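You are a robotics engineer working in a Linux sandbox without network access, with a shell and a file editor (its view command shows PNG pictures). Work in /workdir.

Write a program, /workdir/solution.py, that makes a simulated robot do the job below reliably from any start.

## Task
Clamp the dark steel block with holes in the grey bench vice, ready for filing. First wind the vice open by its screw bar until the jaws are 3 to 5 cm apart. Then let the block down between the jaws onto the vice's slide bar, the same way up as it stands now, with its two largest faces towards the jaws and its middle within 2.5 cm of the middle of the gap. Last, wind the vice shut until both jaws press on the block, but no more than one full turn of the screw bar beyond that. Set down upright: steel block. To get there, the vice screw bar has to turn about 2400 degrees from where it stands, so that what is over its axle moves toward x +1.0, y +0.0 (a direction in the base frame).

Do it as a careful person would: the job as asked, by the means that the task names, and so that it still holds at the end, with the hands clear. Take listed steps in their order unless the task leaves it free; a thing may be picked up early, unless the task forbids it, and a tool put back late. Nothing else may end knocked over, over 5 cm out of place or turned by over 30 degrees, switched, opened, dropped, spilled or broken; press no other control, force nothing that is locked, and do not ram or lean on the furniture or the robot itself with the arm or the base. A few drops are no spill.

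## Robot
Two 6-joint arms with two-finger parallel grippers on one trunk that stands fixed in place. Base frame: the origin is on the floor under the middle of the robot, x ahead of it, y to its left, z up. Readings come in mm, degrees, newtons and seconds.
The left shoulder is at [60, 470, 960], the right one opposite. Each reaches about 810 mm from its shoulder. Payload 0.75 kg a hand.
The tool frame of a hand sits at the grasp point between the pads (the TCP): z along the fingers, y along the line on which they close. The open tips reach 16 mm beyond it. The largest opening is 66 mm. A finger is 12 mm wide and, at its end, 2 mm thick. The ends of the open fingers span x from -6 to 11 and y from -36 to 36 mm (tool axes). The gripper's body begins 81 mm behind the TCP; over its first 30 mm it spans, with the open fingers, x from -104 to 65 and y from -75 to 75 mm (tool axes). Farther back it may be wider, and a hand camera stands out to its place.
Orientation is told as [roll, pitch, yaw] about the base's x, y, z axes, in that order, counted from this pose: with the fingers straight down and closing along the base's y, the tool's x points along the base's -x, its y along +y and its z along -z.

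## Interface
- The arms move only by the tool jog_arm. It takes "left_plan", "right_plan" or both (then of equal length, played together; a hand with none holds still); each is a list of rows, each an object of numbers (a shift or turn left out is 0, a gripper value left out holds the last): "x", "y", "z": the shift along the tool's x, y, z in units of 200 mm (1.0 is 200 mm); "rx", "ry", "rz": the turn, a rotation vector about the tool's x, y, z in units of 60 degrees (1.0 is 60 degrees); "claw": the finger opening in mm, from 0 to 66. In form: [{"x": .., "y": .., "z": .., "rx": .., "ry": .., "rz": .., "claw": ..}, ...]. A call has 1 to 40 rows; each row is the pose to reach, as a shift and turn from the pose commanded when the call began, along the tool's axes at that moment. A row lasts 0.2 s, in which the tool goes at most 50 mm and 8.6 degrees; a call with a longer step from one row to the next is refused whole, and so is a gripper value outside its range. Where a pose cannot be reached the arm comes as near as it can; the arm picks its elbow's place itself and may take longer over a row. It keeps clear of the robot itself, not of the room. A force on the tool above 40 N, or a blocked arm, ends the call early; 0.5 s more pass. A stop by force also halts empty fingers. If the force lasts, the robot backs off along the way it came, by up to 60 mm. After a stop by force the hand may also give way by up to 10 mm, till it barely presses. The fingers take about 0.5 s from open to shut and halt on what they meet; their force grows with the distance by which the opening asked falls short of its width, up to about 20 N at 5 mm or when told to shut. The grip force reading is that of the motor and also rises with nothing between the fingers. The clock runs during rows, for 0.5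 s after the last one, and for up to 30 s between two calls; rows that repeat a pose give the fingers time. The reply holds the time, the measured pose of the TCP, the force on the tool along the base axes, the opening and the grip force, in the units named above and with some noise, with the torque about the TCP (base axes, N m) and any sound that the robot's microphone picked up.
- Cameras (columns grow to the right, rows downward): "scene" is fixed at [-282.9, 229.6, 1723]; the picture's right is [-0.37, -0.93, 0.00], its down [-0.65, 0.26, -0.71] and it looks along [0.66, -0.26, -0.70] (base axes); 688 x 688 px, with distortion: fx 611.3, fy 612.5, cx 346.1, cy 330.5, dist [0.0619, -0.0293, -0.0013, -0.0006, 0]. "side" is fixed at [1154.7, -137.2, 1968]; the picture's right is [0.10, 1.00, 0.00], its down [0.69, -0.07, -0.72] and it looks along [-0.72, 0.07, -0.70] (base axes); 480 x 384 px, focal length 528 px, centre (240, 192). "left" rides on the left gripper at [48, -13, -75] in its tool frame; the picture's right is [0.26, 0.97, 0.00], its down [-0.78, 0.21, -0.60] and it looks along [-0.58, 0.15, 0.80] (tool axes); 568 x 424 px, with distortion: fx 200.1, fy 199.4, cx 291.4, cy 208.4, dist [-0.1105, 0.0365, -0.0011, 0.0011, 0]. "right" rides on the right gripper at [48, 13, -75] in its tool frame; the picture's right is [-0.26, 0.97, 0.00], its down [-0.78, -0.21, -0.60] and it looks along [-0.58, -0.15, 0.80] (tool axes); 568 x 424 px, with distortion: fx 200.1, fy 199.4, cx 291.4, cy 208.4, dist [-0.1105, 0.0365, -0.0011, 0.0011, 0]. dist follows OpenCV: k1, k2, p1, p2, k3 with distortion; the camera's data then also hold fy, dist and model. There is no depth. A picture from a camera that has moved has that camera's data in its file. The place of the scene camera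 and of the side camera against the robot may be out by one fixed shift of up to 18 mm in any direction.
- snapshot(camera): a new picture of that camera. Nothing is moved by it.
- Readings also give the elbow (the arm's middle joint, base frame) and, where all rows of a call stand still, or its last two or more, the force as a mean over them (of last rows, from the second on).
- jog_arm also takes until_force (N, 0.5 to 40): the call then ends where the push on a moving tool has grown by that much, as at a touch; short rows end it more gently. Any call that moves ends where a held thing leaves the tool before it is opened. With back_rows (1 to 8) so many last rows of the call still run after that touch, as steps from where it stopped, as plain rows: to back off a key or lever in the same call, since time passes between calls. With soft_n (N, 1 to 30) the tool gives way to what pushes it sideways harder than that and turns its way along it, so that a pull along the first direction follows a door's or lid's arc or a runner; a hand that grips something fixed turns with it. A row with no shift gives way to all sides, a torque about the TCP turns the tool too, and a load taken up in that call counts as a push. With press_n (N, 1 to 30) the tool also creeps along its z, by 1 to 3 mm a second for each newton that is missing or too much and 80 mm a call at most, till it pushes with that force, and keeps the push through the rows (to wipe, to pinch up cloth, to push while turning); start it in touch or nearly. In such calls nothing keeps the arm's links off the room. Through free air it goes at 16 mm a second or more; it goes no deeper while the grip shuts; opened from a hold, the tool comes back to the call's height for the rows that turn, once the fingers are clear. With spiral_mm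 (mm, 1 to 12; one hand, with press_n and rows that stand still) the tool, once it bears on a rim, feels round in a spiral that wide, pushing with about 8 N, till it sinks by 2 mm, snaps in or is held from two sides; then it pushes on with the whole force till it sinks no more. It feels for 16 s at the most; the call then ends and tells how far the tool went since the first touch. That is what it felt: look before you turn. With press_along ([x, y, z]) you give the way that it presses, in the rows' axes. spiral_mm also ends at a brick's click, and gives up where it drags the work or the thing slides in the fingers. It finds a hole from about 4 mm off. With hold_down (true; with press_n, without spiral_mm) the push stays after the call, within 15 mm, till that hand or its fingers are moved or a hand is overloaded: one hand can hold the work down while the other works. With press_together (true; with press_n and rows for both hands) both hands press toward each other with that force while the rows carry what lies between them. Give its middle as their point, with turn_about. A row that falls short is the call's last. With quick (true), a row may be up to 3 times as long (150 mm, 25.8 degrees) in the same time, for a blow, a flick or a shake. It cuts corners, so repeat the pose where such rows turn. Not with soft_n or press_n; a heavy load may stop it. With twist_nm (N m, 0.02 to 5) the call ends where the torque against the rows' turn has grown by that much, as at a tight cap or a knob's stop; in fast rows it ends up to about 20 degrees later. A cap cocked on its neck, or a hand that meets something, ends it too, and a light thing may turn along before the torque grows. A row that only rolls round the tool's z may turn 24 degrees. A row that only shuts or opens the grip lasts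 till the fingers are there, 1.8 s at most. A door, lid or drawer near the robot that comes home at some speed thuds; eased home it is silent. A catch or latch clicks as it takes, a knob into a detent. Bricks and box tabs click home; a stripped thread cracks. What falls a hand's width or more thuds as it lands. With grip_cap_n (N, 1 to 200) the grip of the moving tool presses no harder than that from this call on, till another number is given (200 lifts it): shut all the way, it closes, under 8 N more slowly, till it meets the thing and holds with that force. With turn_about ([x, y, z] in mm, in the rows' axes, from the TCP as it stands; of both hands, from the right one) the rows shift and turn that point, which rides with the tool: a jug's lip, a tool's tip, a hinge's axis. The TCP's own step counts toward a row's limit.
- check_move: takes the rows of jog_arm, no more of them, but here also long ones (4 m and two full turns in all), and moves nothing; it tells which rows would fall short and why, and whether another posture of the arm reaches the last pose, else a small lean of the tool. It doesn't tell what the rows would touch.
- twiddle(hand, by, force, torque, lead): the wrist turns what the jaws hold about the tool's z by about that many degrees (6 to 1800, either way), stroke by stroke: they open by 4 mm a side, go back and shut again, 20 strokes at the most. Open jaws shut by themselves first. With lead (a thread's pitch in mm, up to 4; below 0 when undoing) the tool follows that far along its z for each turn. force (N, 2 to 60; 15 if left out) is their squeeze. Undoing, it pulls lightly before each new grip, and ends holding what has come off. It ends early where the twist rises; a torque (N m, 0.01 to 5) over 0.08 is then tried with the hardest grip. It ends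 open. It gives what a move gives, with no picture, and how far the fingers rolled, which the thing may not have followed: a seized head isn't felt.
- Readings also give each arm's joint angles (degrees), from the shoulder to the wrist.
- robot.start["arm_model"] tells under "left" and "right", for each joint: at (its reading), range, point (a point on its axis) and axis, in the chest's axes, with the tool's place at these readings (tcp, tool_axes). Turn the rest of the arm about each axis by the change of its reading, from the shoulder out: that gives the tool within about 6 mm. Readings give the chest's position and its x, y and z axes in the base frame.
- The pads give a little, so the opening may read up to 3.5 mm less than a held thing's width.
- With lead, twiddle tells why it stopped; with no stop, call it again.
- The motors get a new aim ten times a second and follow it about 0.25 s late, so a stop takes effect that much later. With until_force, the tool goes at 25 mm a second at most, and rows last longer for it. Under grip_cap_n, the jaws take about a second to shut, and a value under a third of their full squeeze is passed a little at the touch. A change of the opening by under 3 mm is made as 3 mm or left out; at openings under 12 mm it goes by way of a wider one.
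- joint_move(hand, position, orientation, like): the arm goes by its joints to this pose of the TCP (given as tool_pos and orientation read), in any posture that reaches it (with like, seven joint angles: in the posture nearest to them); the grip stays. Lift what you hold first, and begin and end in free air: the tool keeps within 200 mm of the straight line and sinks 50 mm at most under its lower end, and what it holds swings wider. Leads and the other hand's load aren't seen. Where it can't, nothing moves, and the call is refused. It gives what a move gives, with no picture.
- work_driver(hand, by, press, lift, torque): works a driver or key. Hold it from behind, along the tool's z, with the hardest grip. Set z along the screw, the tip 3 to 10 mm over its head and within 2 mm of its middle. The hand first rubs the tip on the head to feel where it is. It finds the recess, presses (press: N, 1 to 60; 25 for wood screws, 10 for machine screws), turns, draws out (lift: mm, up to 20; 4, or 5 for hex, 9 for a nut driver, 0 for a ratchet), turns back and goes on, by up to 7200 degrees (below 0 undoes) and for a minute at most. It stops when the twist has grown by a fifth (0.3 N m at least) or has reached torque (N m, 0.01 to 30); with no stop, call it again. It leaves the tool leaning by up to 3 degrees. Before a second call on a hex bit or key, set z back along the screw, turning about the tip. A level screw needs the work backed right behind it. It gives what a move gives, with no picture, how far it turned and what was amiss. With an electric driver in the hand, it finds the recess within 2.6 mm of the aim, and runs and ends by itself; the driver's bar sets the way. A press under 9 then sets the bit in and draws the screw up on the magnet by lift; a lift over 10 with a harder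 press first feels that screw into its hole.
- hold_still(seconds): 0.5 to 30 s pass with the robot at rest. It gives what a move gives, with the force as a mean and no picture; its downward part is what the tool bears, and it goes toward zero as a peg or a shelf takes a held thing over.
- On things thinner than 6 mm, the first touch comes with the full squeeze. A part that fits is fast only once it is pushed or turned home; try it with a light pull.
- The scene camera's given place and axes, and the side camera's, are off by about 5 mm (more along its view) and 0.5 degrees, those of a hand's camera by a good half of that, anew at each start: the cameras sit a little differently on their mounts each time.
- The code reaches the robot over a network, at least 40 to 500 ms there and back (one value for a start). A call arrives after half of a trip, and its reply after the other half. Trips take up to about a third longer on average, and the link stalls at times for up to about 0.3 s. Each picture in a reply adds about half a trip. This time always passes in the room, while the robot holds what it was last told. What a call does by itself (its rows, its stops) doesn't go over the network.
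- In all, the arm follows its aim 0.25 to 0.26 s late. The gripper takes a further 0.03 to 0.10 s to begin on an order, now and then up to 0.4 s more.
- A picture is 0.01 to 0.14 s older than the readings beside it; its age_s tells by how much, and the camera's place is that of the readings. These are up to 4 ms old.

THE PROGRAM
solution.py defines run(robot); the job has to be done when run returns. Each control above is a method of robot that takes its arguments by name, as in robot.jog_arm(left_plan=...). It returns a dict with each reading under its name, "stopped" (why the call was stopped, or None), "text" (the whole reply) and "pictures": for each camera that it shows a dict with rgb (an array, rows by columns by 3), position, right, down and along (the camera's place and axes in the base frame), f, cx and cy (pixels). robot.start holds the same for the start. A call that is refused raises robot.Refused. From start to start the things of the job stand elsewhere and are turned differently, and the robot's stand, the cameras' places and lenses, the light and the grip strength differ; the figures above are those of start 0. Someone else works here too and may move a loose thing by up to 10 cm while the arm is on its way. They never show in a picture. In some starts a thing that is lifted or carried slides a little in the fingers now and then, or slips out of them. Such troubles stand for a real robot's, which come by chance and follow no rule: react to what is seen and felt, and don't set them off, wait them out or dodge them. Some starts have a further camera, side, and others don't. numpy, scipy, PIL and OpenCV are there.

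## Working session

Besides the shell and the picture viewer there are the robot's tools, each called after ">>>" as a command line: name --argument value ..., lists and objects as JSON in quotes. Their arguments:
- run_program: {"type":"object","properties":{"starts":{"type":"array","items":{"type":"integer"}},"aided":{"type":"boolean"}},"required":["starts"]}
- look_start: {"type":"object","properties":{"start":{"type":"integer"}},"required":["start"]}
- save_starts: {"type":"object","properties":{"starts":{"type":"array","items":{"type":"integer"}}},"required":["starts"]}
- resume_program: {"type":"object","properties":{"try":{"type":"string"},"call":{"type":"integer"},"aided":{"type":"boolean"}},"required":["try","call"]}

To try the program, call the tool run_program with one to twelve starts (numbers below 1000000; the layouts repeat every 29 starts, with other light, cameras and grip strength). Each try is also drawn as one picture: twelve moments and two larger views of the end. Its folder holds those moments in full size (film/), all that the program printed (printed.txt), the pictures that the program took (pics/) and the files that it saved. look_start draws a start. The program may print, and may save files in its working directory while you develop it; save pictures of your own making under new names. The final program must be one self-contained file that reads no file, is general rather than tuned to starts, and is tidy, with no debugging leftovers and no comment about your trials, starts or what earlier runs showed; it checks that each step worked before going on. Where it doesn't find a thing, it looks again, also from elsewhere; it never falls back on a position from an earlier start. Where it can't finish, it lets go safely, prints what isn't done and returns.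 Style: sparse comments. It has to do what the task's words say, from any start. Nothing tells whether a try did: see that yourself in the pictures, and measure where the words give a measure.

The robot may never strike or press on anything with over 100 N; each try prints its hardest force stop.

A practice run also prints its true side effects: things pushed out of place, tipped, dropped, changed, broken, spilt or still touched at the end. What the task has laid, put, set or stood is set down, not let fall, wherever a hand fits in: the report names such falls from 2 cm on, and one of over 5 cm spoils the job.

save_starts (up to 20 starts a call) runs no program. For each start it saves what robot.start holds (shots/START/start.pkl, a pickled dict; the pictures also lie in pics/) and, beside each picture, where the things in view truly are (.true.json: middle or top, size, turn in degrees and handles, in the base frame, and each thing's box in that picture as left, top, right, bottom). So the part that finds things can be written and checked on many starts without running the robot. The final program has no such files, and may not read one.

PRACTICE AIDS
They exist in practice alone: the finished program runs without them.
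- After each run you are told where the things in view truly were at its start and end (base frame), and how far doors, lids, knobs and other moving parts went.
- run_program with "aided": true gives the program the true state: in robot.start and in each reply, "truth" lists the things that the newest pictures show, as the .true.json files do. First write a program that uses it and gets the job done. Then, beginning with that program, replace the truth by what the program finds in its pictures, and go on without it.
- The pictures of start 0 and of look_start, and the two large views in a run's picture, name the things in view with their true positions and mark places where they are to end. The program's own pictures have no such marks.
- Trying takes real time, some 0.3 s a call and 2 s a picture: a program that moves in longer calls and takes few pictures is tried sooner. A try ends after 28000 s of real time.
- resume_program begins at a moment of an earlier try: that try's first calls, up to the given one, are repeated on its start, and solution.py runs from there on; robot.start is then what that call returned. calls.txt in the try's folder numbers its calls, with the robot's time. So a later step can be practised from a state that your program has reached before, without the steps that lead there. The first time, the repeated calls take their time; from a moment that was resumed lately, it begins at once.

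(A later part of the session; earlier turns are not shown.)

>>> run_program --starts '[19,16,20,1,3,8,13,26,24,15,4,21]' --aided true

```text
start 19: the program ran to its end; ended at 35 s after 6 calls; force stops 0; side effects: none; picture: runs/023_start19/film.png
truly, at the start (base frame, mm): vice screw bar middle [450.0, -27.0, 926.0], turned to -0.0 degrees (shut 0.0, open 200.0); steel setup block middle [525.0, 203.0, 905.0], turned 0.0 degrees; vice jaw middle [450.0, 48.0, 950.0], slid to -0.0 (shut 0.0, open 80.0)
truly, at the end (base frame, mm): vice screw bar middle [450.0, -27.0, 926.0], turned to -0.0 degrees (shut 0.0, open 200.0); steel setup block middle [525.0, 203.0, 905.0], turned 0.0 degrees; vice jaw middle [450.0, 48.0, 950.0], slid to -0.0 (shut 0.0, open 80.0); scrap tin middle [630.0, 498.0, 910.0], turned -90.0 degrees; wood scrap middle [631.0, 479.0, 893.0], turned 0.0 degrees; wood scrap middle [647.0, 508.0, 893.0], turned 120.0 degrees
truly, parts that move: vice screw bar turns from 0 (shut) to 200 (open) degrees: -0 at the start, -0 to -0 on the way, -0 at the end; vice jaw slides from 0 (shut) to 80 (open) mm: -0 at the start, -0 to -0 on the way, -0 at the end
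[450.0, 48.0, 950.0] [525.0, 203.0, 905.0]
(370, 330, 1140) vice [473.  58. 913.] 0.71 block [726. 118. 905.] 0.0
(330, 160, 1140) vice [470.  52. 930.] 0.67 block [542. 212. 912.] 0.8
(400, 480, 1140) vice [386. 645. 914.] 0.22 block [726. 278. 905.] 0.0
real 165 cpu 35

start 16: the program ran to its end; ended at 34 s after 6 calls; force stops 0; side effects: none; picture: runs/023_start16/film.png
truly, at the start (base frame, mm): vice screw bar middle [450.0, -27.0, 926.0], turned to -0.0 degrees (shut 0.0, open 200.0); steel setup block middle [487.0, 331.0, 905.0], turned 0.0 degrees; vice jaw middle [450.0, 48.0, 950.0], slid to -0.0 (shut 0.0, open 80.0)
truly, at the end (base frame, mm): vice screw bar middle [450.0, -27.0, 926.0], turned to -0.0 degrees (shut 0.0, open 200.0); steel setup block middle [487.0, 331.0, 905.0], turned 0.0 degrees; vice jaw middle [450.0, 48.0, 950.0], slid to -0.0 (shut 0.0, open 80.0); wood scrap middle [613.0, 507.0, 893.0], turned -120.0 degrees; scrap tin middle [630.0, 498.0, 910.0], turned -90.0 degrees; wood scrap middle [631.0, 479.0, 893.0], turned 0.0 degrees; wood scrap middle [647.0, 508.0, 893.0], turned 120.0 degrees
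truly, parts that move: vice screw bar turns from 0 (shut) to 200 (open) degrees: -0 at the start, -0 to -0 on the way, -0 at the end; vice jaw slides from 0 (shut) to 80 (open) mm: -0 at the start, -0 to -0 on the way, -0 at the end
[450.0, 48.0, 950.0] [487.0, 331.0, 905.0]
(370, 330, 1140) vice [450.  42. 928.] 0.76 block [493. 326. 907.] 0.89
(330, 160, 1140) vice [453.  37. 931.] 0.74 block [594. 410. 905.] 0.0
(400, 480, 1140) vice [599. 621. 923.] 0.2 block [490. 331. 903.] 0.84
real 175 cpu 35

start 20: the program ran to its end; ended at 33 s after 6 calls; force stops 0; side effects: none; picture: runs/023_start20/film.png
truly, at the start (base frame, mm): vice screw bar middle [350.0, 23.0, 926.0], turned to -0.0 degrees (shut 0.0, open 200.0); steel setup block middle [383.0, 251.0, 905.0], turned 0.0 degrees; vice jaw middle [350.0, 98.0, 950.0], slid to -0.0 (shut 0.0, open 80.0)
truly, at the end (base frame, mm): vice screw bar middle [350.0, 23.0, 926.0], turned to -0.0 degrees (shut 0.0, open 200.0); steel setup block middle [383.0, 251.0, 905.0], turned 0.0 degrees; vice jaw middle [350.0, 98.0, 950.0], slid to -0.0 (shut 0.0, open 80.0); wood scrap middle [513.0, 557.0, 893.0], turned -120.0 degrees; scrap tin middle [530.0, 548.0, 910.0], turned -90.0 degrees; wood scrap middle [531.0, 529.0, 893.0], turned 0.0 degrees; wood scrap middle [547.0, 558.0, 893.0], turned 120.0 degrees; drill chuck middle [770.0, 398.0, 1227.0], turned to 0.0 degrees (shut 0.0, open 360.0); drill press switch middle [770.0, 325.0, 1320.0], turned to -25.0 degrees (shut -25.0, open 25.0)
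truly, parts that move: vice screw bar turns from 0 (shut) to 200 (open) degrees: -0 at the start, -0 to -0 on the way, -0 at the end; vice jaw slides from 0 (shut) to 80 (open) mm: -0 at the start, -0 to -0 on the way, -0 at the end; drill chuck turns from 0 (shut) to 360 (open) degrees: 0 at the start, 0 to 0 on the way, 0 at the end; drill press switch turns from -25 (shut) to 25 (open) degrees: -25 at the start, -25 to -25 on the way, -25 at the end
[350.0, 98.0, 950.0] [383.0, 251.0, 905.0]
(370, 330, 1140) vice [368. 101. 919.] 0.73 block [392. 259. 906.] 0.82
(330, 160, 1140) vice [361.  97. 925.] 0.66 block [387. 255. 903.] 0.6
(400, 480, 1140) vice [736. 325. 928.] 0.26 block [396. 260. 897.] 0.77
real 160 cpu 35

start 1: the program ran to its end; ended at 33 s after 6 calls; force stops 0; side effects: none; picture: runs/023_start1/film.png
truly, at the start (base frame, mm): vice screw bar middle [400.0, 23.0, 926.0], turned to -0.0 degrees (shut 0.0, open 200.0); steel setup block middle [465.0, 436.0, 905.0], turned 0.0 degrees; vice jaw middle [400.0, 98.0, 950.0], slid to -0.0 (shut 0.0, open 80.0)
truly, at the end (base frame, mm): vice screw bar middle [400.0, 23.0, 926.0], turned to -0.0 degrees (shut 0.0, open 200.0); steel setup block middle [465.0, 436.0, 905.0], turned 0.0 degrees; vice jaw middle [400.0, 98.0, 950.0], slid to -0.0 (shut 0.0, open 80.0); wood scrap middle [563.0, 557.0, 893.0], turned -120.0 degrees; scrap tin middle [580.0, 548.0, 910.0], turned -90.0 degrees; wood scrap middle [581.0, 529.0, 893.0], turned 0.0 degrees; wood scrap middle [597.0, 558.0, 893.0], turned 120.0 degrees; drill chuck middle [820.0, 398.0, 1227.0], turned to 0.0 degrees (shut 0.0, open 360.0)
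truly, parts that move: vice screw bar turns from 0 (shut) to 200 (open) degrees: -0 at the start, -0 to -0 on the way, -0 at the end; vice jaw slides from 0 (shut) to 80 (open) mm: -0 at the start, -0 to -0 on the way, -0 at the end; drill chuck turns from 0 (shut) to 360 (open) degrees: 0 at the start, 0 to 0 on the way, 0 at the end
[400.0, 98.0, 950.0] [465.0, 436.0, 905.0]
(370, 330, 1140) vice [396. 103. 918.] 0.75 block [471. 443. 904.] 0.64
(330, 160, 1140) vice [405. 103. 921.] 0.73 block [598. 418. 905.] 0.0
(400, 480, 1140) vice [746. 628. 931.] 0.28 block [462. 439. 901.] 0.87
real 173 cpu 35

start 3: the program ran to its end; ended at 34 s after 6 calls; force stops 0; side effects: none; picture: runs/023_start3/film.png
truly, at the start (base frame, mm): vice screw bar middle [350.0, 73.0, 926.0], turned to -0.0 degrees (shut 0.0, open 200.0); steel setup block middle [388.0, 395.0, 905.0], turned 0.0 degrees; vice jaw middle [350.0, 148.0, 950.0], slid to -0.0 (shut 0.0, open 80.0); scrap tin middle [530.0, 598.0, 910.0], turned -90.0 degrees; wood scrap middle [547.0, 608.0, 893.0], turned 120.0 degrees
truly, at the end (base frame, mm): vice screw bar middle [350.0, 73.0, 926.0], turned to -0.0 degrees (shut 0.0, open 200.0); steel setup block middle [388.0, 395.0, 905.0], turned 0.0 degrees; vice jaw middle [350.0, 148.0, 950.0], slid to -0.0 (shut 0.0, open 80.0); wood scrap middle [531.0, 579.0, 893.0], turned 0.0 degrees; scrap tin middle [530.0, 598.0, 910.0], turned -90.0 degrees; wood scrap middle [513.0, 607.0, 893.0], turned -120.0 degrees; wood scrap middle [547.0, 608.0, 893.0], turned 120.0 degrees; drill chuck middle [770.0, 448.0, 1227.0], turned to 0.0 degrees (shut 0.0, open 360.0); drill quill middle [770.0, 448.0, 1296.0], slid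 to -0.0 (shut 0.0, open 54.0); drill press switch middle [770.0, 375.0, 1320.0], turned to -25.0 degrees (shut -25.0, open 25.0)
truly, parts that move: vice screw bar turns from 0 (shut) to 200 (open) degrees: -0 at the start, -0 to -0 on the way, -0 at the end; vice jaw slides from 0 (shut) to 80 (open) mm: -0 at the start, -0 to -0 on the way, -0 at the end; drill chuck turns from 0 (shut) to 360 (open) degrees: 0 at the start, 0 to 0 on the way, 0 at the end; drill press switch turns from -25 (shut) to 25 (open) degrees: -25 at the start, -25 to -25 on the way, -25 at the end; drill quill slides from 0 (shut) to 54 (open) mm: -0 at the start, -0 to -0 on the way, -0 at the end
[350.0, 148.0, 950.0] [388.0, 395.0, 905.0]
(370, 330, 1140) vice [351. 162. 915.] 0.72 block [390. 413. 905.] 0.84
(330, 160, 1140) vice [360. 160. 925.] 0.69 block [401. 422. 903.] 0.75
(400, 480, 1140) vice [734. 325. 920.] 0.31 block [380. 409. 898.] 0.9
real 168 cpu 36

start 8: the program ran to its end; ended at 34 s after 6 calls; force stops 0; side effects: none; picture: runs/023_start8/film.png
truly, at the start (base frame, mm): vice screw bar middle [400.0, 23.0, 926.0], turned to -0.0 degrees (shut 0.0, open 200.0); steel setup block middle [424.0, 445.0, 905.0], turned 0.0 degrees; vice jaw middle [400.0, 98.0, 950.0], slid to -0.0 (shut 0.0, open 80.0); wood scrap middle [563.0, 557.0, 893.0], turned -120.0 degrees; scrap tin middle [580.0, 548.0, 910.0], turned -90.0 degrees
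truly, at the end (base frame, mm): vice screw bar middle [400.0, 23.0, 926.0], turned to -0.0 degrees (shut 0.0, open 200.0); steel setup block middle [424.0, 445.0, 905.0], turned 0.0 degrees; vice jaw middle [400.0, 98.0, 950.0], slid to -0.0 (shut 0.0, open 80.0); wood scrap middle [563.0, 557.0, 893.0], turned -120.0 degrees; scrap tin middle [580.0, 548.0, 910.0], turned -90.0 degrees; wood scrap middle [581.0, 529.0, 893.0], turned 0.0 degrees; wood scrap middle [597.0, 558.0, 893.0], turned 120.0 degrees; drill chuck middle [820.0, 398.0, 1227.0], turned to 0.0 degrees (shut 0.0, open 360.0)
truly, parts that move: vice screw bar turns from 0 (shut) to 200 (open) degrees: -0 at the start, -0 to -0 on the way, -0 at the end; vice jaw slides from 0 (shut) to 80 (open) mm: -0 at the start, -0 to -0 on the way, -0 at the end; drill chuck turns from 0 (shut) to 360 (open) degrees: 0 at the start, 0 to 0 on the way, 0 at the end
[400.0, 98.0, 950.0] [424.0, 445.0, 905.0]
(370, 330, 1140) vice [404. 110. 915.] 0.74 block [421. 463. 903.] 0.72
(330, 160, 1140) vice [407. 113. 921.] 0.79 block [566. 526. 905.] 0.0
(400, 480, 1140) vice [730. 548. 941.] 0.23 block [419. 453. 899.] 0.91
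real 162 cpu 35

start 13: the program ran to its end; ended at 33 s after 6 calls; force stops 0; side effects: none; picture: runs/023_start13/film.png
truly, at the start (base frame, mm): vice screw bar middle [400.0, -27.0, 926.0], turned to -0.0 degrees (shut 0.0, open 200.0); steel setup block middle [479.0, 320.0, 905.0], turned 0.0 degrees; vice jaw middle [400.0, 48.0, 950.0], slid to -0.0 (shut 0.0, open 80.0); scrap tin middle [580.0, 498.0, 910.0], turned -90.0 degrees
truly, at the end (base frame, mm): vice screw bar middle [400.0, -27.0, 926.0], turned to -0.0 degrees (shut 0.0, open 200.0); steel setup block middle [479.0, 320.0, 905.0], turned 0.0 degrees; vice jaw middle [400.0, 48.0, 950.0], slid to -0.0 (shut 0.0, open 80.0); scrap tin middle [580.0, 498.0, 910.0], turned -90.0 degrees; wood scrap middle [581.0, 479.0, 893.0], turned 0.0 degrees; wood scrap middle [597.0, 508.0, 893.0], turned 120.0 degrees; drill chuck middle [820.0, 348.0, 1227.0], turned to 0.0 degrees (shut 0.0, open 360.0)
truly, parts that move: vice screw bar turns from 0 (shut) to 200 (open) degrees: -0 at the start, -0 to -0 on the way, -0 at the end; vice jaw slides from 0 (shut) to 80 (open) mm: -0 at the start, -0 to -0 on the way, -0 at the end; drill chuck turns from 0 (shut) to 360 (open) degrees: 0 at the start, 0 to 0 on the way, 0 at the end
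[400.0, 48.0, 950.0] [479.0, 320.0, 905.0]
(370, 330, 1140) vice [704. 530. 921.] 0.22 block [475. 306. 906.] 0.77
(330, 160, 1140) vice [390.  37. 927.] 0.7 block [578. 402. 905.] 0.0
(400, 480, 1140) vice [634. 399. 932.] 0.13 block [480. 301. 903.] 0.71
real 163 cpu 36

start 26: the program ran to its end; ended at 32 s after 6 calls; force stops 0; side effects: none; picture: runs/023_start26/film.png
truly, at the start (base frame, mm): vice screw bar middle [450.0, 23.0, 926.0], turned to -0.0 degrees (shut 0.0, open 200.0); steel setup block middle [467.0, 409.0, 905.0], turned 0.0 degrees; vice jaw middle [450.0, 98.0, 950.0], slid to -0.0 (shut 0.0, open 80.0)
truly, at the end (base frame, mm): vice screw bar middle [450.0, 23.0, 926.0], turned to -0.0 degrees (shut 0.0, open 200.0); steel setup block middle [467.0, 409.0, 905.0], turned 0.0 degrees; vice jaw middle [450.0, 98.0, 950.0], slid to -0.0 (shut 0.0, open 80.0); scrap tin middle [630.0, 548.0, 910.0], turned -90.0 degrees; wood scrap middle [647.0, 558.0, 893.0], turned 120.0 degrees
truly, parts that move: vice screw bar turns from 0 (shut) to 200 (open) degrees: -0 at the start, -0 to -0 on the way, -0 at the end; vice jaw slides from 0 (shut) to 80 (open) mm: -0 at the start, -0 to -0 on the way, -0 at the end
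[450.0, 98.0, 950.0] [467.0, 409.0, 905.0]
(370, 330, 1140) vice [435.  90. 926.] 0.75 block [469. 402. 903.] 0.83
(330, 160, 1140) vice [445.  90. 924.] 0.72 block [630. 546. 905.] 0.0
(400, 480, 1140) vice [698. 317. 933.] 0.15 block [462. 402. 904.] 0.81
real 159 cpu 33

start 24: the program ran to its end; ended at 33 s after 6 calls; force stops 0; side effects: none; picture: runs/023_start24/film.png
truly, at the start (base frame, mm): vice screw bar middle [400.0, 73.0, 926.0], turned to -0.0 degrees (shut 0.0, open 200.0); steel setup block middle [476.0, 337.0, 905.0], turned 0.0 degrees; vice jaw middle [400.0, 148.0, 950.0], slid to -0.0 (shut 0.0, open 80.0); scrap tin middle [580.0, 598.0, 910.0], turned -90.0 degrees; wood scrap middle [597.0, 608.0, 893.0], turned 120.0 degrees
truly, at the end (base frame, mm): vice screw bar middle [400.0, 73.0, 926.0], turned to -0.0 degrees (shut 0.0, open 200.0); steel setup block middle [476.0, 337.0, 905.0], turned 0.0 degrees; vice jaw middle [400.0, 148.0, 950.0], slid to -0.0 (shut 0.0, open 80.0); scrap tin middle [580.0, 598.0, 910.0], turned -90.0 degrees; wood scrap middle [597.0, 608.0, 893.0], turned 120.0 degrees; drill chuck middle [820.0, 448.0, 1227.0], turned to 0.0 degrees (shut 0.0, open 360.0); drill quill middle [820.0, 448.0, 1296.0], slid to -0.0 (shut 0.0, open 54.0)
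truly, parts that move: vice screw bar turns from 0 (shut) to 200 (open) degrees: -0 at the start, -0 to -0 on the way, -0 at the end; vice jaw slides from 0 (shut) to 80 (open) mm: -0 at the start, -0 to -0 on the way, -0 at the end; drill chuck turns from 0 (shut) to 360 (open) degrees: 0 at the start, 0 to 0 on the way, 0 at the end; drill quill slides from 0 (shut) to 54 (open) mm: -0 at the start, -0 to -0 on the way, -0 at the end
[400.0, 148.0, 950.0] [476.0, 337.0, 905.0]
(370, 330, 1140) vice [394. 127. 943.] 0.68 block [471. 316. 904.] 0.74
(330, 160, 1140) vice [387. 130. 926.] 0.72 block [622. 558. 905.] 0.0
(400, 480, 1140) vice [737. 641. 931.] 0.28 block [485. 311. 905.] 0.66
real 162 cpu 35

start 15: the program ran to its end; ended at 33 s after 6 calls; force stops 0; side effects: none; picture: runs/023_start15/film.png
truly, at the start (base frame, mm): vice screw bar middle [350.0, 23.0, 926.0], turned to -0.0 degrees (shut 0.0, open 200.0); steel setup block middle [425.0, 371.0, 905.0], turned 0.0 degrees; vice jaw middle [350.0, 98.0, 950.0], slid to -0.0 (shut 0.0, open 80.0); wood scrap middle [513.0, 557.0, 893.0], turned -120.0 degrees; scrap tin middle [530.0, 548.0, 910.0], turned -90.0 degrees
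truly, at the end (base frame, mm): vice screw bar middle [350.0, 23.0, 926.0], turned to -0.0 degrees (shut 0.0, open 200.0); steel setup block middle [425.0, 371.0, 905.0], turned 0.0 degrees; vice jaw middle [350.0, 98.0, 950.0], slid to -0.0 (shut 0.0, open 80.0); wood scrap middle [513.0, 557.0, 893.0], turned -120.0 degrees; scrap tin middle [530.0, 548.0, 910.0], turned -90.0 degrees; wood scrap middle [531.0, 529.0, 893.0], turned 0.0 degrees; wood scrap middle [547.0, 558.0, 893.0], turned 120.0 degrees; drill chuck middle [770.0, 398.0, 1227.0], turned to 0.0 degrees (shut 0.0, open 360.0)
truly, parts that move: vice screw bar turns from 0 (shut) to 200 (open) degrees: -0 at the start, -0 to -0 on the way, -0 at the end; vice jaw slides from 0 (shut) to 80 (open) mm: -0 at the start, -0 to -0 on the way, -0 at the end; drill chuck turns from 0 (shut) to 360 (open) degrees: 0 at the start, 0 to 0 on the way, 0 at the end
[350.0, 98.0, 950.0] [425.0, 371.0, 905.0]
(370, 330, 1140) vice [684. 555. 924.] 0.29 block [424. 355. 903.] 0.84
(330, 160, 1140) vice [340.  82. 930.] 0.76 block [610. 542. 905.] 0.0
(400, 480, 1140) vice [729. 624. 919.] 0.31 block [429. 357. 906.] 0.73
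real 161 cpu 34

start 4: the program ran to its end; ended at 33 s after 6 calls; force stops 0; side effects: none; picture: runs/023_start4/film.png
truly, at the start (base frame, mm): vice screw bar middle [450.0, 23.0, 926.0], turned to -0.0 degrees (shut 0.0, open 200.0); steel setup block middle [516.0, 327.0, 905.0], turned 0.0 degrees; vice jaw middle [450.0, 98.0, 950.0], slid to -0.0 (shut 0.0, open 80.0)
truly, at the end (base frame, mm): vice screw bar middle [450.0, 23.0, 926.0], turned to -0.0 degrees (shut 0.0, open 200.0); steel setup block middle [516.0, 327.0, 905.0], turned 0.0 degrees; vice jaw middle [450.0, 98.0, 950.0], slid to -0.0 (shut 0.0, open 80.0); scrap tin middle [630.0, 548.0, 910.0], turned -90.0 degrees; wood scrap middle [647.0, 558.0, 893.0], turned 120.0 degrees
truly, parts that move: vice screw bar turns from 0 (shut) to 200 (open) degrees: -0 at the start, -0 to -0 on the way, -0 at the end; vice jaw slides from 0 (shut) to 80 (open) mm: -0 at the start, -0 to -0 on the way, -0 at the end
[450.0, 98.0, 950.0] [516.0, 327.0, 905.0]
(370, 330, 1140) vice [462.  96. 927.] 0.73 block [522. 328. 907.] 0.88
(330, 160, 1140) vice [456.  93. 928.] 0.74 block [622. 566. 905.] 0.0
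(400, 480, 1140) vice [571. 270. 890.] 0.29 block [730. 158. 905.] 0.0
real 174 cpu 35

start 21: the program ran to its end; ended at 34 s after 6 calls; force stops 0; side effects: none; picture: runs/023_start21/film.png
truly, at the start (base frame, mm): vice screw bar middle [400.0, -27.0, 926.0], turned to -0.0 degrees (shut 0.0, open 200.0); steel setup block middle [458.0, 376.0, 905.0], turned 0.0 degrees; vice jaw middle [400.0, 48.0, 950.0], slid to -0.0 (shut 0.0, open 80.0)
truly, at the end (base frame, mm): vice screw bar middle [400.0, -27.0, 926.0], turned to -0.0 degrees (shut 0.0, open 200.0); steel setup block middle [458.0, 376.0, 905.0], turned 0.0 degrees; vice jaw middle [400.0, 48.0, 950.0], slid to -0.0 (shut 0.0, open 80.0); wood scrap middle [563.0, 507.0, 893.0], turned -120.0 degrees; scrap tin middle [580.0, 498.0, 910.0], turned -90.0 degrees; wood scrap middle [581.0, 479.0, 893.0], turned 0.0 degrees; wood scrap middle [597.0, 508.0, 893.0], turned 120.0 degrees
truly, parts that move: vice screw bar turns from 0 (shut) to 200 (open) degrees: -0 at the start, -0 to -0 on the way, -0 at the end; vice jaw slides from 0 (shut) to 80 (open) mm: -0 at the start, -0 to -0 on the way, -0 at the end
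[400.0, 48.0, 950.0] [458.0, 376.0, 905.0]
(370, 330, 1140) vice [392.  45. 924.] 0.76 block [462. 373. 904.] 0.82
(330, 160, 1140) vice [399.  43. 923.] 0.72 block [602. 402. 905.] 0.0
(400, 480, 1140) vice [563. 621. 920.] 0.18 block [696. 463. 906.] 0.41
real 156 cpu 34
```

```bash
cd /workdir; ls; cat build.sh; wc -l vis.py things.py arm.py job.py devwrap.py
```

```text
__pycache__
arm.py
ba.py
base.py
build.sh
cal.py
calb.py
calf.py
crop.py
dev.py
devwrap.py
ex1.py
ex2.py
ex3.py
job.py
kin.py
model.py
mont.py
par.json
pics
runs
shots
solution.py
start0
summ.py
t1.out
t1.py
t10.py
t11.py
t12.py
t13.py
t14.py
t2.py
t3.py
t4.py
t5.py
t6.py
t7.py
t8.py
t9.py
things.py
tri.py
v
vis.py
x1.py
x2.py
x3.py
x4.py
x5.py
x6.py
x7.py
x8.py
zoom.py
#!/bin/bash
cd /workdir
{ cat vis.py; for f in things.py arm.py job.py; do printf '\n\n'; sed '1,/^# ---$/d' $f; done; [ "$1" = final ] || cat devwrap.py; [ -n "$2" ] && cat $2; } > solution.py
python -m py_compile solution.py
  280 vis.py
  106 things.py
  164 arm.py
  347 job.py
   81 devwrap.py
  978 total
```

```bash
cd /workdir; cat vis.py things.py
```

```text
import re

import cv2
import numpy as np
from numpy.linalg import inv, norm
from scipy.spatial.transform import Rotation as Rot


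def unit(v):
    v = np.asarray(v, float)
    return v / np.maximum(norm(v, axis=-1, keepdims=True), 1e-9)


def turn(vector):
    return Rot.from_rotvec(vector).as_matrix()


def about(axis, degrees):
    return turn(np.eye(3)[axis] * np.radians(degrees))


def rigid(position=(0, 0, 0), rotation=np.eye(3)):
    pose = np.eye(4)
    pose[:3, :3], pose[:3, 3] = rotation, position
    return pose


def to_pose(state):
    return rigid(state[:3], turn(state[3:6]))


def to_state(pose):
    return np.r_[pose[:3, 3], Rot.from_matrix(pose[:3, :3]).as_rotvec()]


def apart(a, b):
    """Distance in mm and angle in degrees between two poses."""
    step = to_state(inv(a) @ b)
    return np.array([norm(step[:3]), np.degrees(norm(step[3:]))])


class Prism:
    """A convex outline drawn out along one axis; its edges are looked for in the pictures."""

    def __init__(self, outline, axis, low, high, finish=0):
        outline = np.array(outline, float)
        self.corners = np.vstack([np.insert(outline, axis, end, axis=1) for end in (low, high)])
        self.finish = finish

    def moved(self, shift=(0, 0, 0), rotation=np.eye(3)):
        self.corners = self.corners @ rotation.T + shift
        return self

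    def edges(self):
        n = len(self.corners) // 2
        i = np.arange(n)
        return np.c_[np.r_[i, i + n, i], np.r_[(i + 1) % n, (i + 1) % n + n, i + n]]

    def planes(self):
        low, high = np.split(self.corners, 2)
        normals = np.vstack([np.cross(np.roll(low, -1, 0) - low, high - low),
                             np.cross(low[1] - low[0], low[2] - low[0]),
                             np.cross(high[1] - high[0], high[2] - high[0])])
        points = np.vstack([low, low[0], high[0]])
        normals = unit(normals) * np.sign(((points - self.corners.mean(0)) * normals).sum(1))[:, None]
        return normals, (normals * points).sum(1)


class Wire(Prism):
    """Lines that show wherever nothing lies before them."""

    def __init__(self, corners, pairs):
        self.corners, self.pairs = np.array(corners, float), np.array(pairs)

    def edges(self):
        return self.pairs


def rect(a0, a1, b0, b1):
    return [(a0, b0), (a1, b0), (a1, b1), (a0, b1)]


def circle(radius, sides=16, a=0, b=0):
    t = np.arange(sides) * 2 * np.pi / sides
    return np.c_[a + radius * np.cos(t), b + radius * np.sin(t)]


def cast(solids, eye, rays):
    """Distance, normal and finish of the first surface that each ray meets."""
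    depth, normal, finish = np.full(len(rays), np.inf), np.zeros((len(rays), 3)), np.full(len(rays), -1)
    for solid in solids:
        normals, offsets = solid.planes()
        slope = rays @ normals.T
        t = (offsets - normals @ eye) / np.where(abs(slope) < 1e-9, 1e-9, slope)
        entry = np.where(slope <= -1e-9, t, -np.inf)
        near, far = entry.max(1), np.where(slope > -1e-9, t, np.inf).min(1)
        hit = (near < far) & (near > 0) & (near < depth)
        depth[hit], normal[hit], finish[hit] = near[hit], normals[entry[hit].argmax(1)], solid.finish
    return depth, normal, finish


def visible_edges(parts, eye, spacing, screens=()):
    """Points on the edges that show from the eye, as two corner numbers and a share of the way."""
    corners = corners_of(parts)
    starts = np.cumsum([0] + [len(s.corners) for s in parts])
    pairs = np.vstack([s.edges() + k for s, k in zip(parts, starts)])
    drawn = np.repeat([isinstance(s, Wire) for s in parts], [len(s.edges()) for s in parts])
    a, b = unit(corners[pairs[:, 0]] - eye), unit(corners[pairs[:, 1]] - eye)
    counts = np.round(norm(a - b, axis=1) / spacing).astype(int)
    pairs, drawn = np.repeat(pairs, counts, axis=0), np.repeat(drawn, counts)
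    share = (np.arange(len(pairs)) - np.repeat(np.cumsum(counts) - counts, counts) + .5) / np.repeat(counts, counts)
    points, along = edge_points(corners, (pairs, share))
    rays, reach = unit(points - eye), norm(points - eye, axis=1)
    aside = unit(np.cross(rays, along)) * (.25 / reach)[:, None]
    solids = [s for s in parts if not isinstance(s, Wire)]
    (d1, n1, f1), (d2, n2, f2) = (cast(solids, eye, unit(rays + s * aside)) for s in (1, -1))
    creased = (f1 != f2) | ((n1 * n2).sum(1) < .8) | (np.maximum(d1, d2) > reach + 8)
    keep = np.where(drawn, np.minimum(d1, d2) > reach - 1, creased & (abs(np.minimum(d1, d2) - reach) < 2.5))
    keep &= cast(screens, eye, rays)[0] > reach
    return pairs[keep], share[keep]


def edge_points(corners, samples):
    pairs, share = samples
    a, b = corners[pairs[:, 0]], corners[pairs[:, 1]]
    return a + (b - a) * share[:, None], unit(b - a)


class View:
    def __init__(self, picture):
        self.rgb = picture['rgb']
        self.eye = np.array(picture['position'], float)
        u, _, vt = np.linalg.svd(np.array([picture['right'], picture['down'], picture['along']], float).T)
        self.axes = u @ vt
        self.focal = np.array([picture['f'], picture.get('fy', picture['f'])])
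        self.centre = np.array([picture['cx'], picture['cy']])
        self.dist = np.array(picture.get('dist', np.zeros(5)), float)
        self.size = np.array(self.rgb.shape[1::-1])
        self.tone = cv2.GaussianBlur(np.log(self.rgb.astype(np.float32) + 25), (0, 0), .7)
        mix = np.array([[.5, .6, .5], [1.4, 0, -1.4], [-.7, 1.4, -.7]], np.float32)
        gx, gy = (cv2.Scharr(self.tone @ mix.T, -1, *d, scale=1 / 32) for d in ((1, 0), (0, 1)))
        self.tensor = np.dstack([(gx * gx - gy * gy).sum(2), 2 * (gx * gy).sum(2)])
        self.maps, self.screens = {}, []

    def project(self, points):
        c = (points - self.eye) @ self.axes
        z = np.maximum(c[..., 2], 1)
        x, y = c[..., 0] / z, c[..., 1] / z
        k1, k2, p1, p2, k3 = self.dist
        r = np.minimum(x * x + y * y, 4)
        gain = 1 + r * (k1 + r * (k2 + r * k3))
        u = x * gain + 2 * p1 * x * y + p2 * (r + 2 * x * x)
        v = y * gain + p1 * (r + 2 * y * y) + 2 * p2 * x * y
        return np.stack([u, v], -1) * self.focal + self.centre

    def inside(self, pixels, margin=2):
        return ((pixels > margin) & (pixels < self.size - 1 - margin)).all(-1)

    def normals(self, points, along):
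        t = unit(self.project(points + along) - self.project(points))
        return np.stack([-t[..., 1], t[..., 0]], -1)

    @staticmethod
    def read(image, pixels):
        flat = pixels.reshape(pixels.shape[0], -1, 2).astype(np.float32)
        return cv2.remap(image, flat, None, cv2.INTER_LINEAR).reshape(pixels.shape[:-1] + image.shape[2:])

    @staticmethod
    def strength(tensor, normals):
        nx, ny = normals[..., 0], normals[..., 1]
        e = np.sqrt(np.maximum(2 * (tensor[..., 0] * (nx * nx - ny * ny) + tensor[..., 1] * 2 * nx * ny)
                               - norm(tensor, axis=-1), 0))
        return e

    def edge_maps(self, slack):
        """For twelve directions: how much of an edge lies within the slack of each pixel."""
        if slack not in self.maps:
            layers = []
            for a in np.arange(12) * np.pi / 12:
                e = self.strength(self.tensor, np.array([np.cos(a), np.sin(a)], np.float32))
                e = e * e / (e * e + .04 ** 2)
                wide = cv2.GaussianBlur(e, (0, 0), slack)
                layers.append(np.sqrt(wide * min(slack, 3)) - .5 * np.sqrt(cv2.GaussianBlur(e, (0, 0), 3 * slack + 3) * min(slack, 3)))
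            self.maps[slack] = np.array(layers)
        return self.maps[slack]

    def match(self, points, normals, slack):
        """Mean edge score of each set of points."""
        pixels = self.project(points)
        u, v = np.moveaxis(np.clip(np.rint(pixels), 0, self.size - 1).astype(int), -1, 0)
        layer = np.rint(np.arctan2(normals[..., 1], normals[..., 0]) * 12 / np.pi).astype(int) % 12
        return (self.edge_maps(slack)[layer, v, u] * self.inside(pixels)).mean(-1)

    def nearest_edges(self, pixels, normals, reach):
        """How far along its normal each pixel lies from the likeliest edge, and how clear that edge is."""
        steps = np.arange(-reach - 1, reach + 1.01, .5)
        line = pixels[:, None] + steps[:, None] * normals[:, None]
        tangents = normals[:, None, ::-1] * [1, -1]
        e = self.strength(sum(self.read(self.tensor, line + k * tangents) for k in (-1.2, 0, 1.2)) / 3, normals[:, None])
        e = cv2.GaussianBlur(e, (3, 1), 0)
        before, here, after = e[:, :-2], e[:, 1:-1], e[:, 2:]
        clear = here ** 2 / (here ** 2 + .025 ** 2) * ((here >= before) & (here > after))
        best = (clear * here ** .3 * np.exp(-(steps[1:-1] / reach) ** 2)).argmax(1)
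        before, here, after, clear = (q[np.arange(len(e)), best] for q in (before, here, after, clear))
        shift = steps[1:-1][best] + np.clip(.25 * (before - after) / np.minimum(before - 2 * here + after, -1e-9), -.5, .5)
        return shift, clear * self.inside(pixels)


def posed(build, state):
    """A model at a state: position, rotation vector, then the model's own variables."""
    return [s.moved(state[:3], turn(state[3:6])) for s in build(*state[6:])]


def corners_of(solids):
    return np.vstack([s.corners for s in solids])


def spreads(mm, degrees, *more):
    return np.r_[np.broadcast_to(mm, 3), np.radians(np.broadcast_to(degrees, 3)), more]


def outline(view, build, state, pixels):
    """Visible edge points, their directions, and how the points move with each variable."""
    solids = posed(build, state)
    samples = visible_edges(solids, view.eye, pixels / view.focal[0], view.screens)
    points, along = edge_points(corners_of(solids), samples)
    keep = view.inside(view.project(points), -30)
    samples = samples[0][keep], samples[1][keep]
    points, along = points[keep], along[keep]
    slopes = [np.tile(e, (len(points), 1)) for e in np.eye(3)]
    for e in np.eye(len(state))[3:] * 1e-3:
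        slopes.append((edge_points(corners_of(posed(build, state + e)), samples)[0] - points) * 1e3)
    return points, along, np.array(slopes)


def refine(view, build, state, prior, spread, reaches=(5, 3, 2)):
    """Pulls the model's edges onto the picture's; gives the state and the share of edges found."""
    for reach in reaches:
        start, along, slopes = outline(view, build, state, 3)
        if len(start) < 15:
            return state, 0.
        pixels, normals = view.project(start), view.normals(start, along)
        small = np.minimum(spread, [.1] * 3 + [1e-3] * 3 + [1e-2] * (len(state) - 6))
        jacobian = ((view.project(start + slopes * small[:, None, None]) - pixels) * normals).sum(-1).T / small
        step = np.zeros(len(state))
        for _ in range(3):
            moved = jacobian @ step
            shift, clear = view.nearest_edges(pixels + moved[:, None] * normals, normals, reach)
            for _ in range(4):
                miss = moved + shift - jacobian @ step
                weight = clear / (1 + (miss / (.3 * reach)) ** 2) * .5
                step = np.linalg.solve(jacobian.T @ (jacobian * weight[:, None]) + np.diag(spread ** -2.),
                                       jacobian.T @ (weight * (moved + shift)) + (prior - state) / spread ** 2)
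        state = state + step
    seen = view.inside(pixels)
    return state, (clear * np.exp(-(miss / 1.2) ** 2)).sum() / max(seen.sum(), .6 * len(seen))


def search(view, build, prior, spread, tries=4):
    """Random search round the prior, narrowing in on the best few states, each then refined."""
    points, along, slopes = outline(view, build, prior, 5)
    if len(points) < 15:
        return prior, 0.
    normals, random = view.normals(points, along), np.random.default_rng(0)
    slopes = slopes.reshape(len(prior), -1)

    def score(steps, slack):
        moved = points + (steps @ slopes).reshape(len(steps), -1, 3)
        return view.match(moved, normals, slack) - .002 * ((steps / spread) ** 2).sum(1)

    steps = random.normal(size=(4000, len(prior))) * spread
    steps[:, 3:] *= .5
    steps = steps[np.argsort(-score(steps, 3))[:24]]
    for slack, scale in ((3, .3), (3, .2), (1.5, .15), (1.5, .1), (1.5, .06)):
        near = steps[:, None] + random.normal(size=(len(steps), 60, len(prior))) * spread * scale
        near[:, 0] = steps
        marks = score(near.reshape(-1, len(prior)), slack).reshape(len(steps), -1)
        steps = near[np.arange(len(steps)), marks.argmax(1)][np.argsort(-marks.max(1))]
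    found = [refine(view, build, prior + step, prior, spread) for step in steps[:tries]]
    return max(found, key=lambda f: f[1])
from vis import *
# ---
WORK_AREA = 260, 740, -80, 640
WORKTOP = 880
BLOCK = np.array([76.2, 25.4, 50.8])
AXIS_HEIGHT = 46
JAW_TOP = 77.7
SLIDE_TOP = 15.3
SHUT_GAP = 2.4
LEAD = 6


def vice(travel=0, angle=0):
    """The bench vice: x along the jaws, y along the screw to the fixed jaw, the origin on the screw between the shut jaws."""
    arc = circle(19.8, 12)[:4]
    foot = np.vstack([arc + [65.4, 101.7], arc[::-1] * [-1, 1] + [-65.4, 101.7],
                      -arc + [-65.4, 11.2], arc[::-1] * [1, -1] + [65.4, 11.2]])
    fixed = [Prism(foot, 2, -AXIS_HEIGHT, -34.7),
             Prism(rect(10.5, 115.4, -36, 22), 0, -38.4, 38.4),
             Prism([(10.5, 21), (62.1, 21), (37.5, JAW_TOP), (10.5, JAW_TOP)], 0, -38.4, 38.4),
             Prism(rect(7.7, 26.5, 51.1, JAW_TOP), 0, -71.3, 71.3),
             Prism(rect(1.5, 7.7, 54.1, JAW_TOP), 0, -71.6, 71.6, 1),
             *(Prism(circle(8.3, 12, x, 91.5), 2, -34.7, -25.2, 1) for x in (-67.3, 67.3))]
    moving = [Prism([(-9.1, -16.1), (-9.1, 46.2), (-42.2, 46.2), (-56.3, 23), (-56.3, -16.1)], 0, -36.9, 36.9),
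              Prism([(-9.1, 45), (-9.1, JAW_TOP), (-34.5, JAW_TOP), (-42.2, 45)], 0, -36.9, 36.9),
              Prism(rect(-25.7, -7.5, 51.1, JAW_TOP), 0, -71.3, 71.3),
              Prism(rect(-7.5, -1.5, 54.1, JAW_TOP), 0, -71.6, 71.6, 1),
              Prism(rect(-10, 110, -18.3, SLIDE_TOP), 0, -21.4, 21.4, 1),
              Prism(circle(13.9), 1, -87.2, -56.3, 1)]
    return fixed + [s.moved([0, -travel, 0]) for s in moving] + screw_bar(travel, angle)


def screw_bar(travel, angle):
    bar = [Prism(circle(4.5, 12), 0, -72.1, 72.1, 1),
           Prism(circle(5.7, 12), 0, 72.1, 79.7, 1),
           Prism(circle(5.7, 12), 0, -79.7, -72.1, 1)]
    return [s.moved([0, -75.1 - travel, 0], about(1, angle)) for s in bar]


def block():
    """The steel block about its middle, with its holes."""
    (x, y, z), ring = BLOCK / 2, circle(4.5, 8)
    columns, rows = np.arange(-2, 3) * 14.3, np.arange(-1, 2) * 15.9
    holes = [np.insert(ring + (c, 0), 2, s * z, axis=1) for c in columns for s in (-1, 1)]
    holes += [np.insert(ring + (c, r), 1, s * y, axis=1) for c in columns for r in rows for s in (-1, 1)]
    holes += [np.insert(ring + (0, r), 0, s * x, axis=1) for r in rows for s in (-1, 1)]
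    i = np.arange(8 * len(holes))
    return [Prism(rect(-x, x, -y, y), 2, -z, z), Wire(np.vstack(holes), np.c_[i, i - i % 8 + (i + 1) % 8])]


def finger_edges(opening):
    corners = np.array([[9.4, -.9, 14.3], [.2, -1.4, 12.3], [17.7, 19.4, -29.4],
                        [-17.5, 3.5, -37.1], [3, .6, -5.4], [-8.8, 3.8, -38.3]]) + [0, opening / 2, 0]
    return [Wire(corners * [1, s, 1], [(0, 1), (0, 2), (1, 3), (4, 5)]) for s in (-1, 1)]


def finger_screens(opening):
    """Rather more than the fingers fill, in the tool's frame."""
    screens = []
    for side in (-1, 1):
        finger = Prism([(-3, 21), (-3, -70), (50, -70), (45, -25), (5, 21)], 0, -14, 12)
        finger.corners[finger.corners[:, 2] < 0, 0] *= 1.5
        screens.append(finger.moved([0, opening / 2, 0]).moved(rotation=np.diag([1, side, 1])))
    return screens


def sweep(view, build, height, yaws, pitch, keep=2):
    """Tries a model upright all over the work area; gives the likeliest states that lie apart."""
    tile = np.arange(-60, 60, pitch) + pitch / 2
    shifts = np.array([(x, y, 0) for x in tile for y in tile])
    marks, states = [], []
    for x in range(WORK_AREA[0] + 60, WORK_AREA[1], 120):
        for y in range(WORK_AREA[2] + 60, WORK_AREA[3], 120):
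            for yaw in np.radians(yaws):
                state = np.array([x, y, height, 0, 0, yaw])
                parts = posed(build, state)
                points, along = edge_points(corners_of(parts), visible_edges(parts, view.eye, 3 / view.focal[0]))
                if len(points) > 15:
                    marks.append(view.match(points + shifts[:, None], view.normals(points, along), 1.5))
                    states.append(state + np.c_[shifts, 0 * shifts])
    if not marks:
        return []
    states = np.vstack(states)[np.argsort(-np.concatenate(marks))]
    best = []
    while len(best) < keep and len(states):
        best.append(states[0])
        states = states[np.linalg.norm(states[:, :3] - states[0, :3], axis=1) > 25]
    return best


def locate(view, build, height, yaws, pitch):
    """The best place for a model anywhere on the bench within the arms' reach, and its quality."""
    spread = spreads([2 * pitch, 2 * pitch, 3 * pitch], [2, 2, 5])
    found = [search(view, build, state, spread, 3) for state in sweep(view, build, height, yaws, pitch)]
    return max(found, key=lambda f: f[1], default=(None, 0))


def bar_angle(view, state):
    """The angle, within a quarter turn of the state's, at which the screw bar shows best."""
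    screens = view.screens + posed(vice, state)[:-3]

    def score(angle):
        parts = posed(screw_bar, np.r_[state[:7], angle])
        points, along = edge_points(corners_of(parts), visible_edges(parts, view.eye, 5 / view.focal[0], screens))
        return view.match(points, view.normals(points, along), 1.5) * len(points) ** .5 if len(points) else 0
    return max(state[7] + np.arange(-90, 90, 2.5), key=score)
```

```bash
cd /workdir; cat arm.py
```

```text
from things import *
# ---
DOWN = np.diag([-1., 1, -1])
FINGER_TIP = np.array([5, 0, 14])
PLAY = np.radians([.18, 1., .42, .18, .2, .22])


class Trouble(Exception):
    pass


class Arm:
    """One arm with its camera. Poses are those of its readings, and so is all that its camera finds."""

    def __init__(self, robot, side):
        self.robot, self.side = robot, side
        start, model = robot.start, robot.start['arm_model'][side]
        chest = rigid(start['chest position'], np.array(start['chest axes']).T)
        self.real = np.any(model['axis'], axis=1)
        self.axes = unit(np.array(model['axis'])[self.real]) @ chest[:3, :3].T
        self.pivots = np.array(model['point'])[self.real] @ chest[:3, :3].T + chest[:3, 3]
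        self.home = np.radians(model['at'])[self.real]
        self.rest = chest @ rigid(model['tcp'], np.array(model['tool_axes']).T)
        self.note(start)
        self.aim, self.lean = self.pose, np.zeros(6)
        view = View(start['pictures'][side])
        self.camera = inv(self.pose) @ rigid(view.eye, view.axes)
        view.eye, view.axes = self.camera[:3, 3], self.camera[:3, :3]
        offset, quality = search(view, lambda: finger_edges(self.opening), np.zeros(6), spreads(2, .3), 2)
        self.mount = offset[:3] * (quality > .6)

    def note(self, reply):
        def read(name):
            return np.array(reply[f'{self.side}_{name}'], float)
        self.pose = rigid(read('tool_pos'), Rot.from_euler('xyz', read('orientation'), degrees=True).as_matrix() @ DOWN)
        self.joints = np.radians(read('joint angles'))[self.real]
        self.opening, self.squeeze, self.torque = float(read('opening')), float(read('grasp_force')), read('torque')
        self.stopped = reply['stopped']

    def forward(self, joints):
        """The tool's pose at these joint angles, and how it moves with each."""
        chain, axes, pivots = np.eye(4), [], []
        for axis, pivot, rotation in zip(self.axes, self.pivots, turn(self.axes * (joints - self.home)[:, None])):
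            axes.append(chain[:3, :3] @ axis)
            pivots.append(chain[:3, :3] @ pivot + chain[:3, 3])
            chain = chain @ rigid(pivot - rotation @ pivot, rotation)
        pose = chain @ self.rest
        return pose, np.c_[np.cross(axes, pose[:3, 3] - pivots), axes].T

    def solve(self, goal, joints):
        for _ in range(40):
            pose, jacobian = self.forward(joints)
            miss = np.r_[goal[:3, 3] - pose[:3, 3], Rot.from_matrix(goal[:3, :3] @ pose[:3, :3].T).as_rotvec()]
            step = np.linalg.lstsq(jacobian, miss, rcond=None)[0]
            joints = joints + step / max(1, abs(step).max() / .2)
            if abs(step).max() < 1e-5:
                return joints
        raise Trouble(f'the {self.side} arm cannot reach its next place')

    def reaches(self, pose, margin):
        shoulder, elbow, wrist = self.pivots[[1, 2, 4]]
        there = (pose @ inv(self.rest) @ np.r_[wrist, 1])[:3]
        return norm(there - shoulder) < norm(elbow - shoulder) + norm(wrist - elbow) - margin

    def drawn_in(self, pose, margin=38):
        """The pose, brought back from full stretch, where the joints' friction reads as a high force."""
        for back in range(0, 150, 5):
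            if self.reaches(rigid([-back, 0, 0]) @ pose, margin):
                break
        return rigid([-back, 0, 0]) @ pose

    def slanted(self, *places):
        """The hand with its fingertips on the origin, slanted just enough to reach these places with ease."""
        for slant in range(0, 39, 2):
            hand = rigid(rotation=about(1, -slant) @ DOWN) @ rigid(-FINGER_TIP)
            if all(self.reaches(place @ hand, 50) for place in places):
                break
        return hand

    def send(self, aims, opening=None, may_stop=False, **options):
        shortfalls = 0
        while aims:
            rows = []
            for aim in aims[:40]:
                step = to_state(inv(self.aim) @ aim) / np.repeat([200, np.radians(60)], 3)
                rows.append(dict(zip(('x', 'y', 'z', 'rx', 'ry', 'rz'), step.tolist())))
                if opening is not None:
                    rows[-1]['claw'] = float(opening)
            reply = self.robot.jog_arm(**{f'{self.side}_plan': rows}, **options)
            self.note(reply)
            if self.stopped:
                self.aim, self.lean = self.pose, np.zeros(6)
                if may_stop:
                    return
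                raise Trouble(self.stopped)
            short = re.search(r'out of reach\D*(\d+)', reply['text'])
            done = int(short[1]) if short else len(rows)
            self.aim, aims = aims[done - 1], aims[done:]
            if short:
                aims = [self.pose @ inv(self.aim) @ aim for aim in aims]
                self.aim, shortfalls = self.pose, shortfalls + 1
            if shortfalls > 2:
                raise Trouble(f'the {self.side} arm falls short of its next place')

    def move(self, *goals, pace=25, opening=None, start=None, may_stop=False):
        """Goes straight through the goals; each joint's aim leads it by the play that friction gives it."""
        pose = self.pose if start is None else start
        joints = self.solve(pose, self.joints)
        aim, aims = self.solve(self.aim, joints), [] if opening is None else [self.aim]
        for goal in goals:
            count = int((apart(pose, goal) / [pace, 5]).max()) + 1
            for share in np.arange(1, count + 1) / count:
                step = self.solve(pose @ to_pose(to_state(inv(pose) @ goal) * share), joints) - joints
                lean = np.clip(self.lean + 8 * step, -PLAY, PLAY)
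                change = step + lean - self.lean
                parts = int((apart(self.forward(aim)[0], self.forward(aim + change)[0]) / [45, 8]).max()) + 1
                aims += [self.forward(aim + change * (k + 1) / parts)[0] for k in range(parts)]
                joints, aim, self.lean = joints + step, aim + change, lean
            pose = goal
        self.send(aims + aims[-1:], opening, may_stop)
        if not may_stop and apart(self.pose, pose)[0] > 35:
            raise Trouble(f'the {self.side} hand did not get to its place')

    def settle(self, goal, within):
        """Corrects till the tool is within so many mm of the goal along each of its axes."""
        stuck = 0
        for _ in range(4):
            before = self.pose
            if (abs(to_state(inv(goal) @ before)) < spreads(within, 1.2)).all():
                return
            self.move(goal, pace=10)
            stuck += apart(self.pose, goal)[0] > 5 + apart(self.pose, before)[0] / 2
            if stuck == 2:
                break
        if stuck == 2 or apart(self.pose, goal)[0] > 12:
            raise Trouble(f'the {self.side} hand is held off its place')

    def swing(self, goal, like):
        angles = Rot.from_matrix(goal[:3, :3] @ DOWN).as_euler('xyz', degrees=True)
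        before = self.joints
        self.note(self.robot.joint_move(hand=self.side, position=goal[:3, 3].tolist(), orientation=angles.tolist(), like=like))
        self.aim, self.lean = self.pose if self.stopped else goal, np.sign(self.joints - before) * PLAY

    def roll(self, degrees, centre=(0, 0, 0), lead=0, pace=15, **options):
        """Rolls the hand about a point of its frame, following a thread of that lead outwards."""
        count, centre = int(abs(degrees) / pace) + 1, rigid(centre)
        self.lean[5] = np.sign(degrees * self.forward(self.joints)[1][3:, 5] @ self.pose[:3, 2]) * PLAY[5]
        aims = [self.aim @ centre @ rigid([0, 0, -lead * angle / 360], about(2, angle)) @ inv(centre)
                for angle in np.linspace(0, degrees, count + 1)[1:]]
        for part in [aims] if abs(degrees) < 179.5 else [aims[:count // 2], aims[count // 2:]]:
            self.send(part, **options)

    def grip(self, opening, force=200):
        self.send([self.aim] * 3, opening, may_stop=True, grip_cap_n=force)

    def wait(self, seconds):
        self.note(self.robot.hold_still(seconds=seconds))

    def look(self):
        view = View(self.robot.snapshot(camera=self.side)['pictures'][self.side])
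        self.pose = rigid(view.eye, view.axes) @ inv(self.camera)
        view.eye = view.eye - self.pose[:3, :3] @ self.mount
        view.screens = [s.moved(self.pose[:3, 3], self.pose[:3, :3]) for s in finger_screens(self.opening)]
        return view
```

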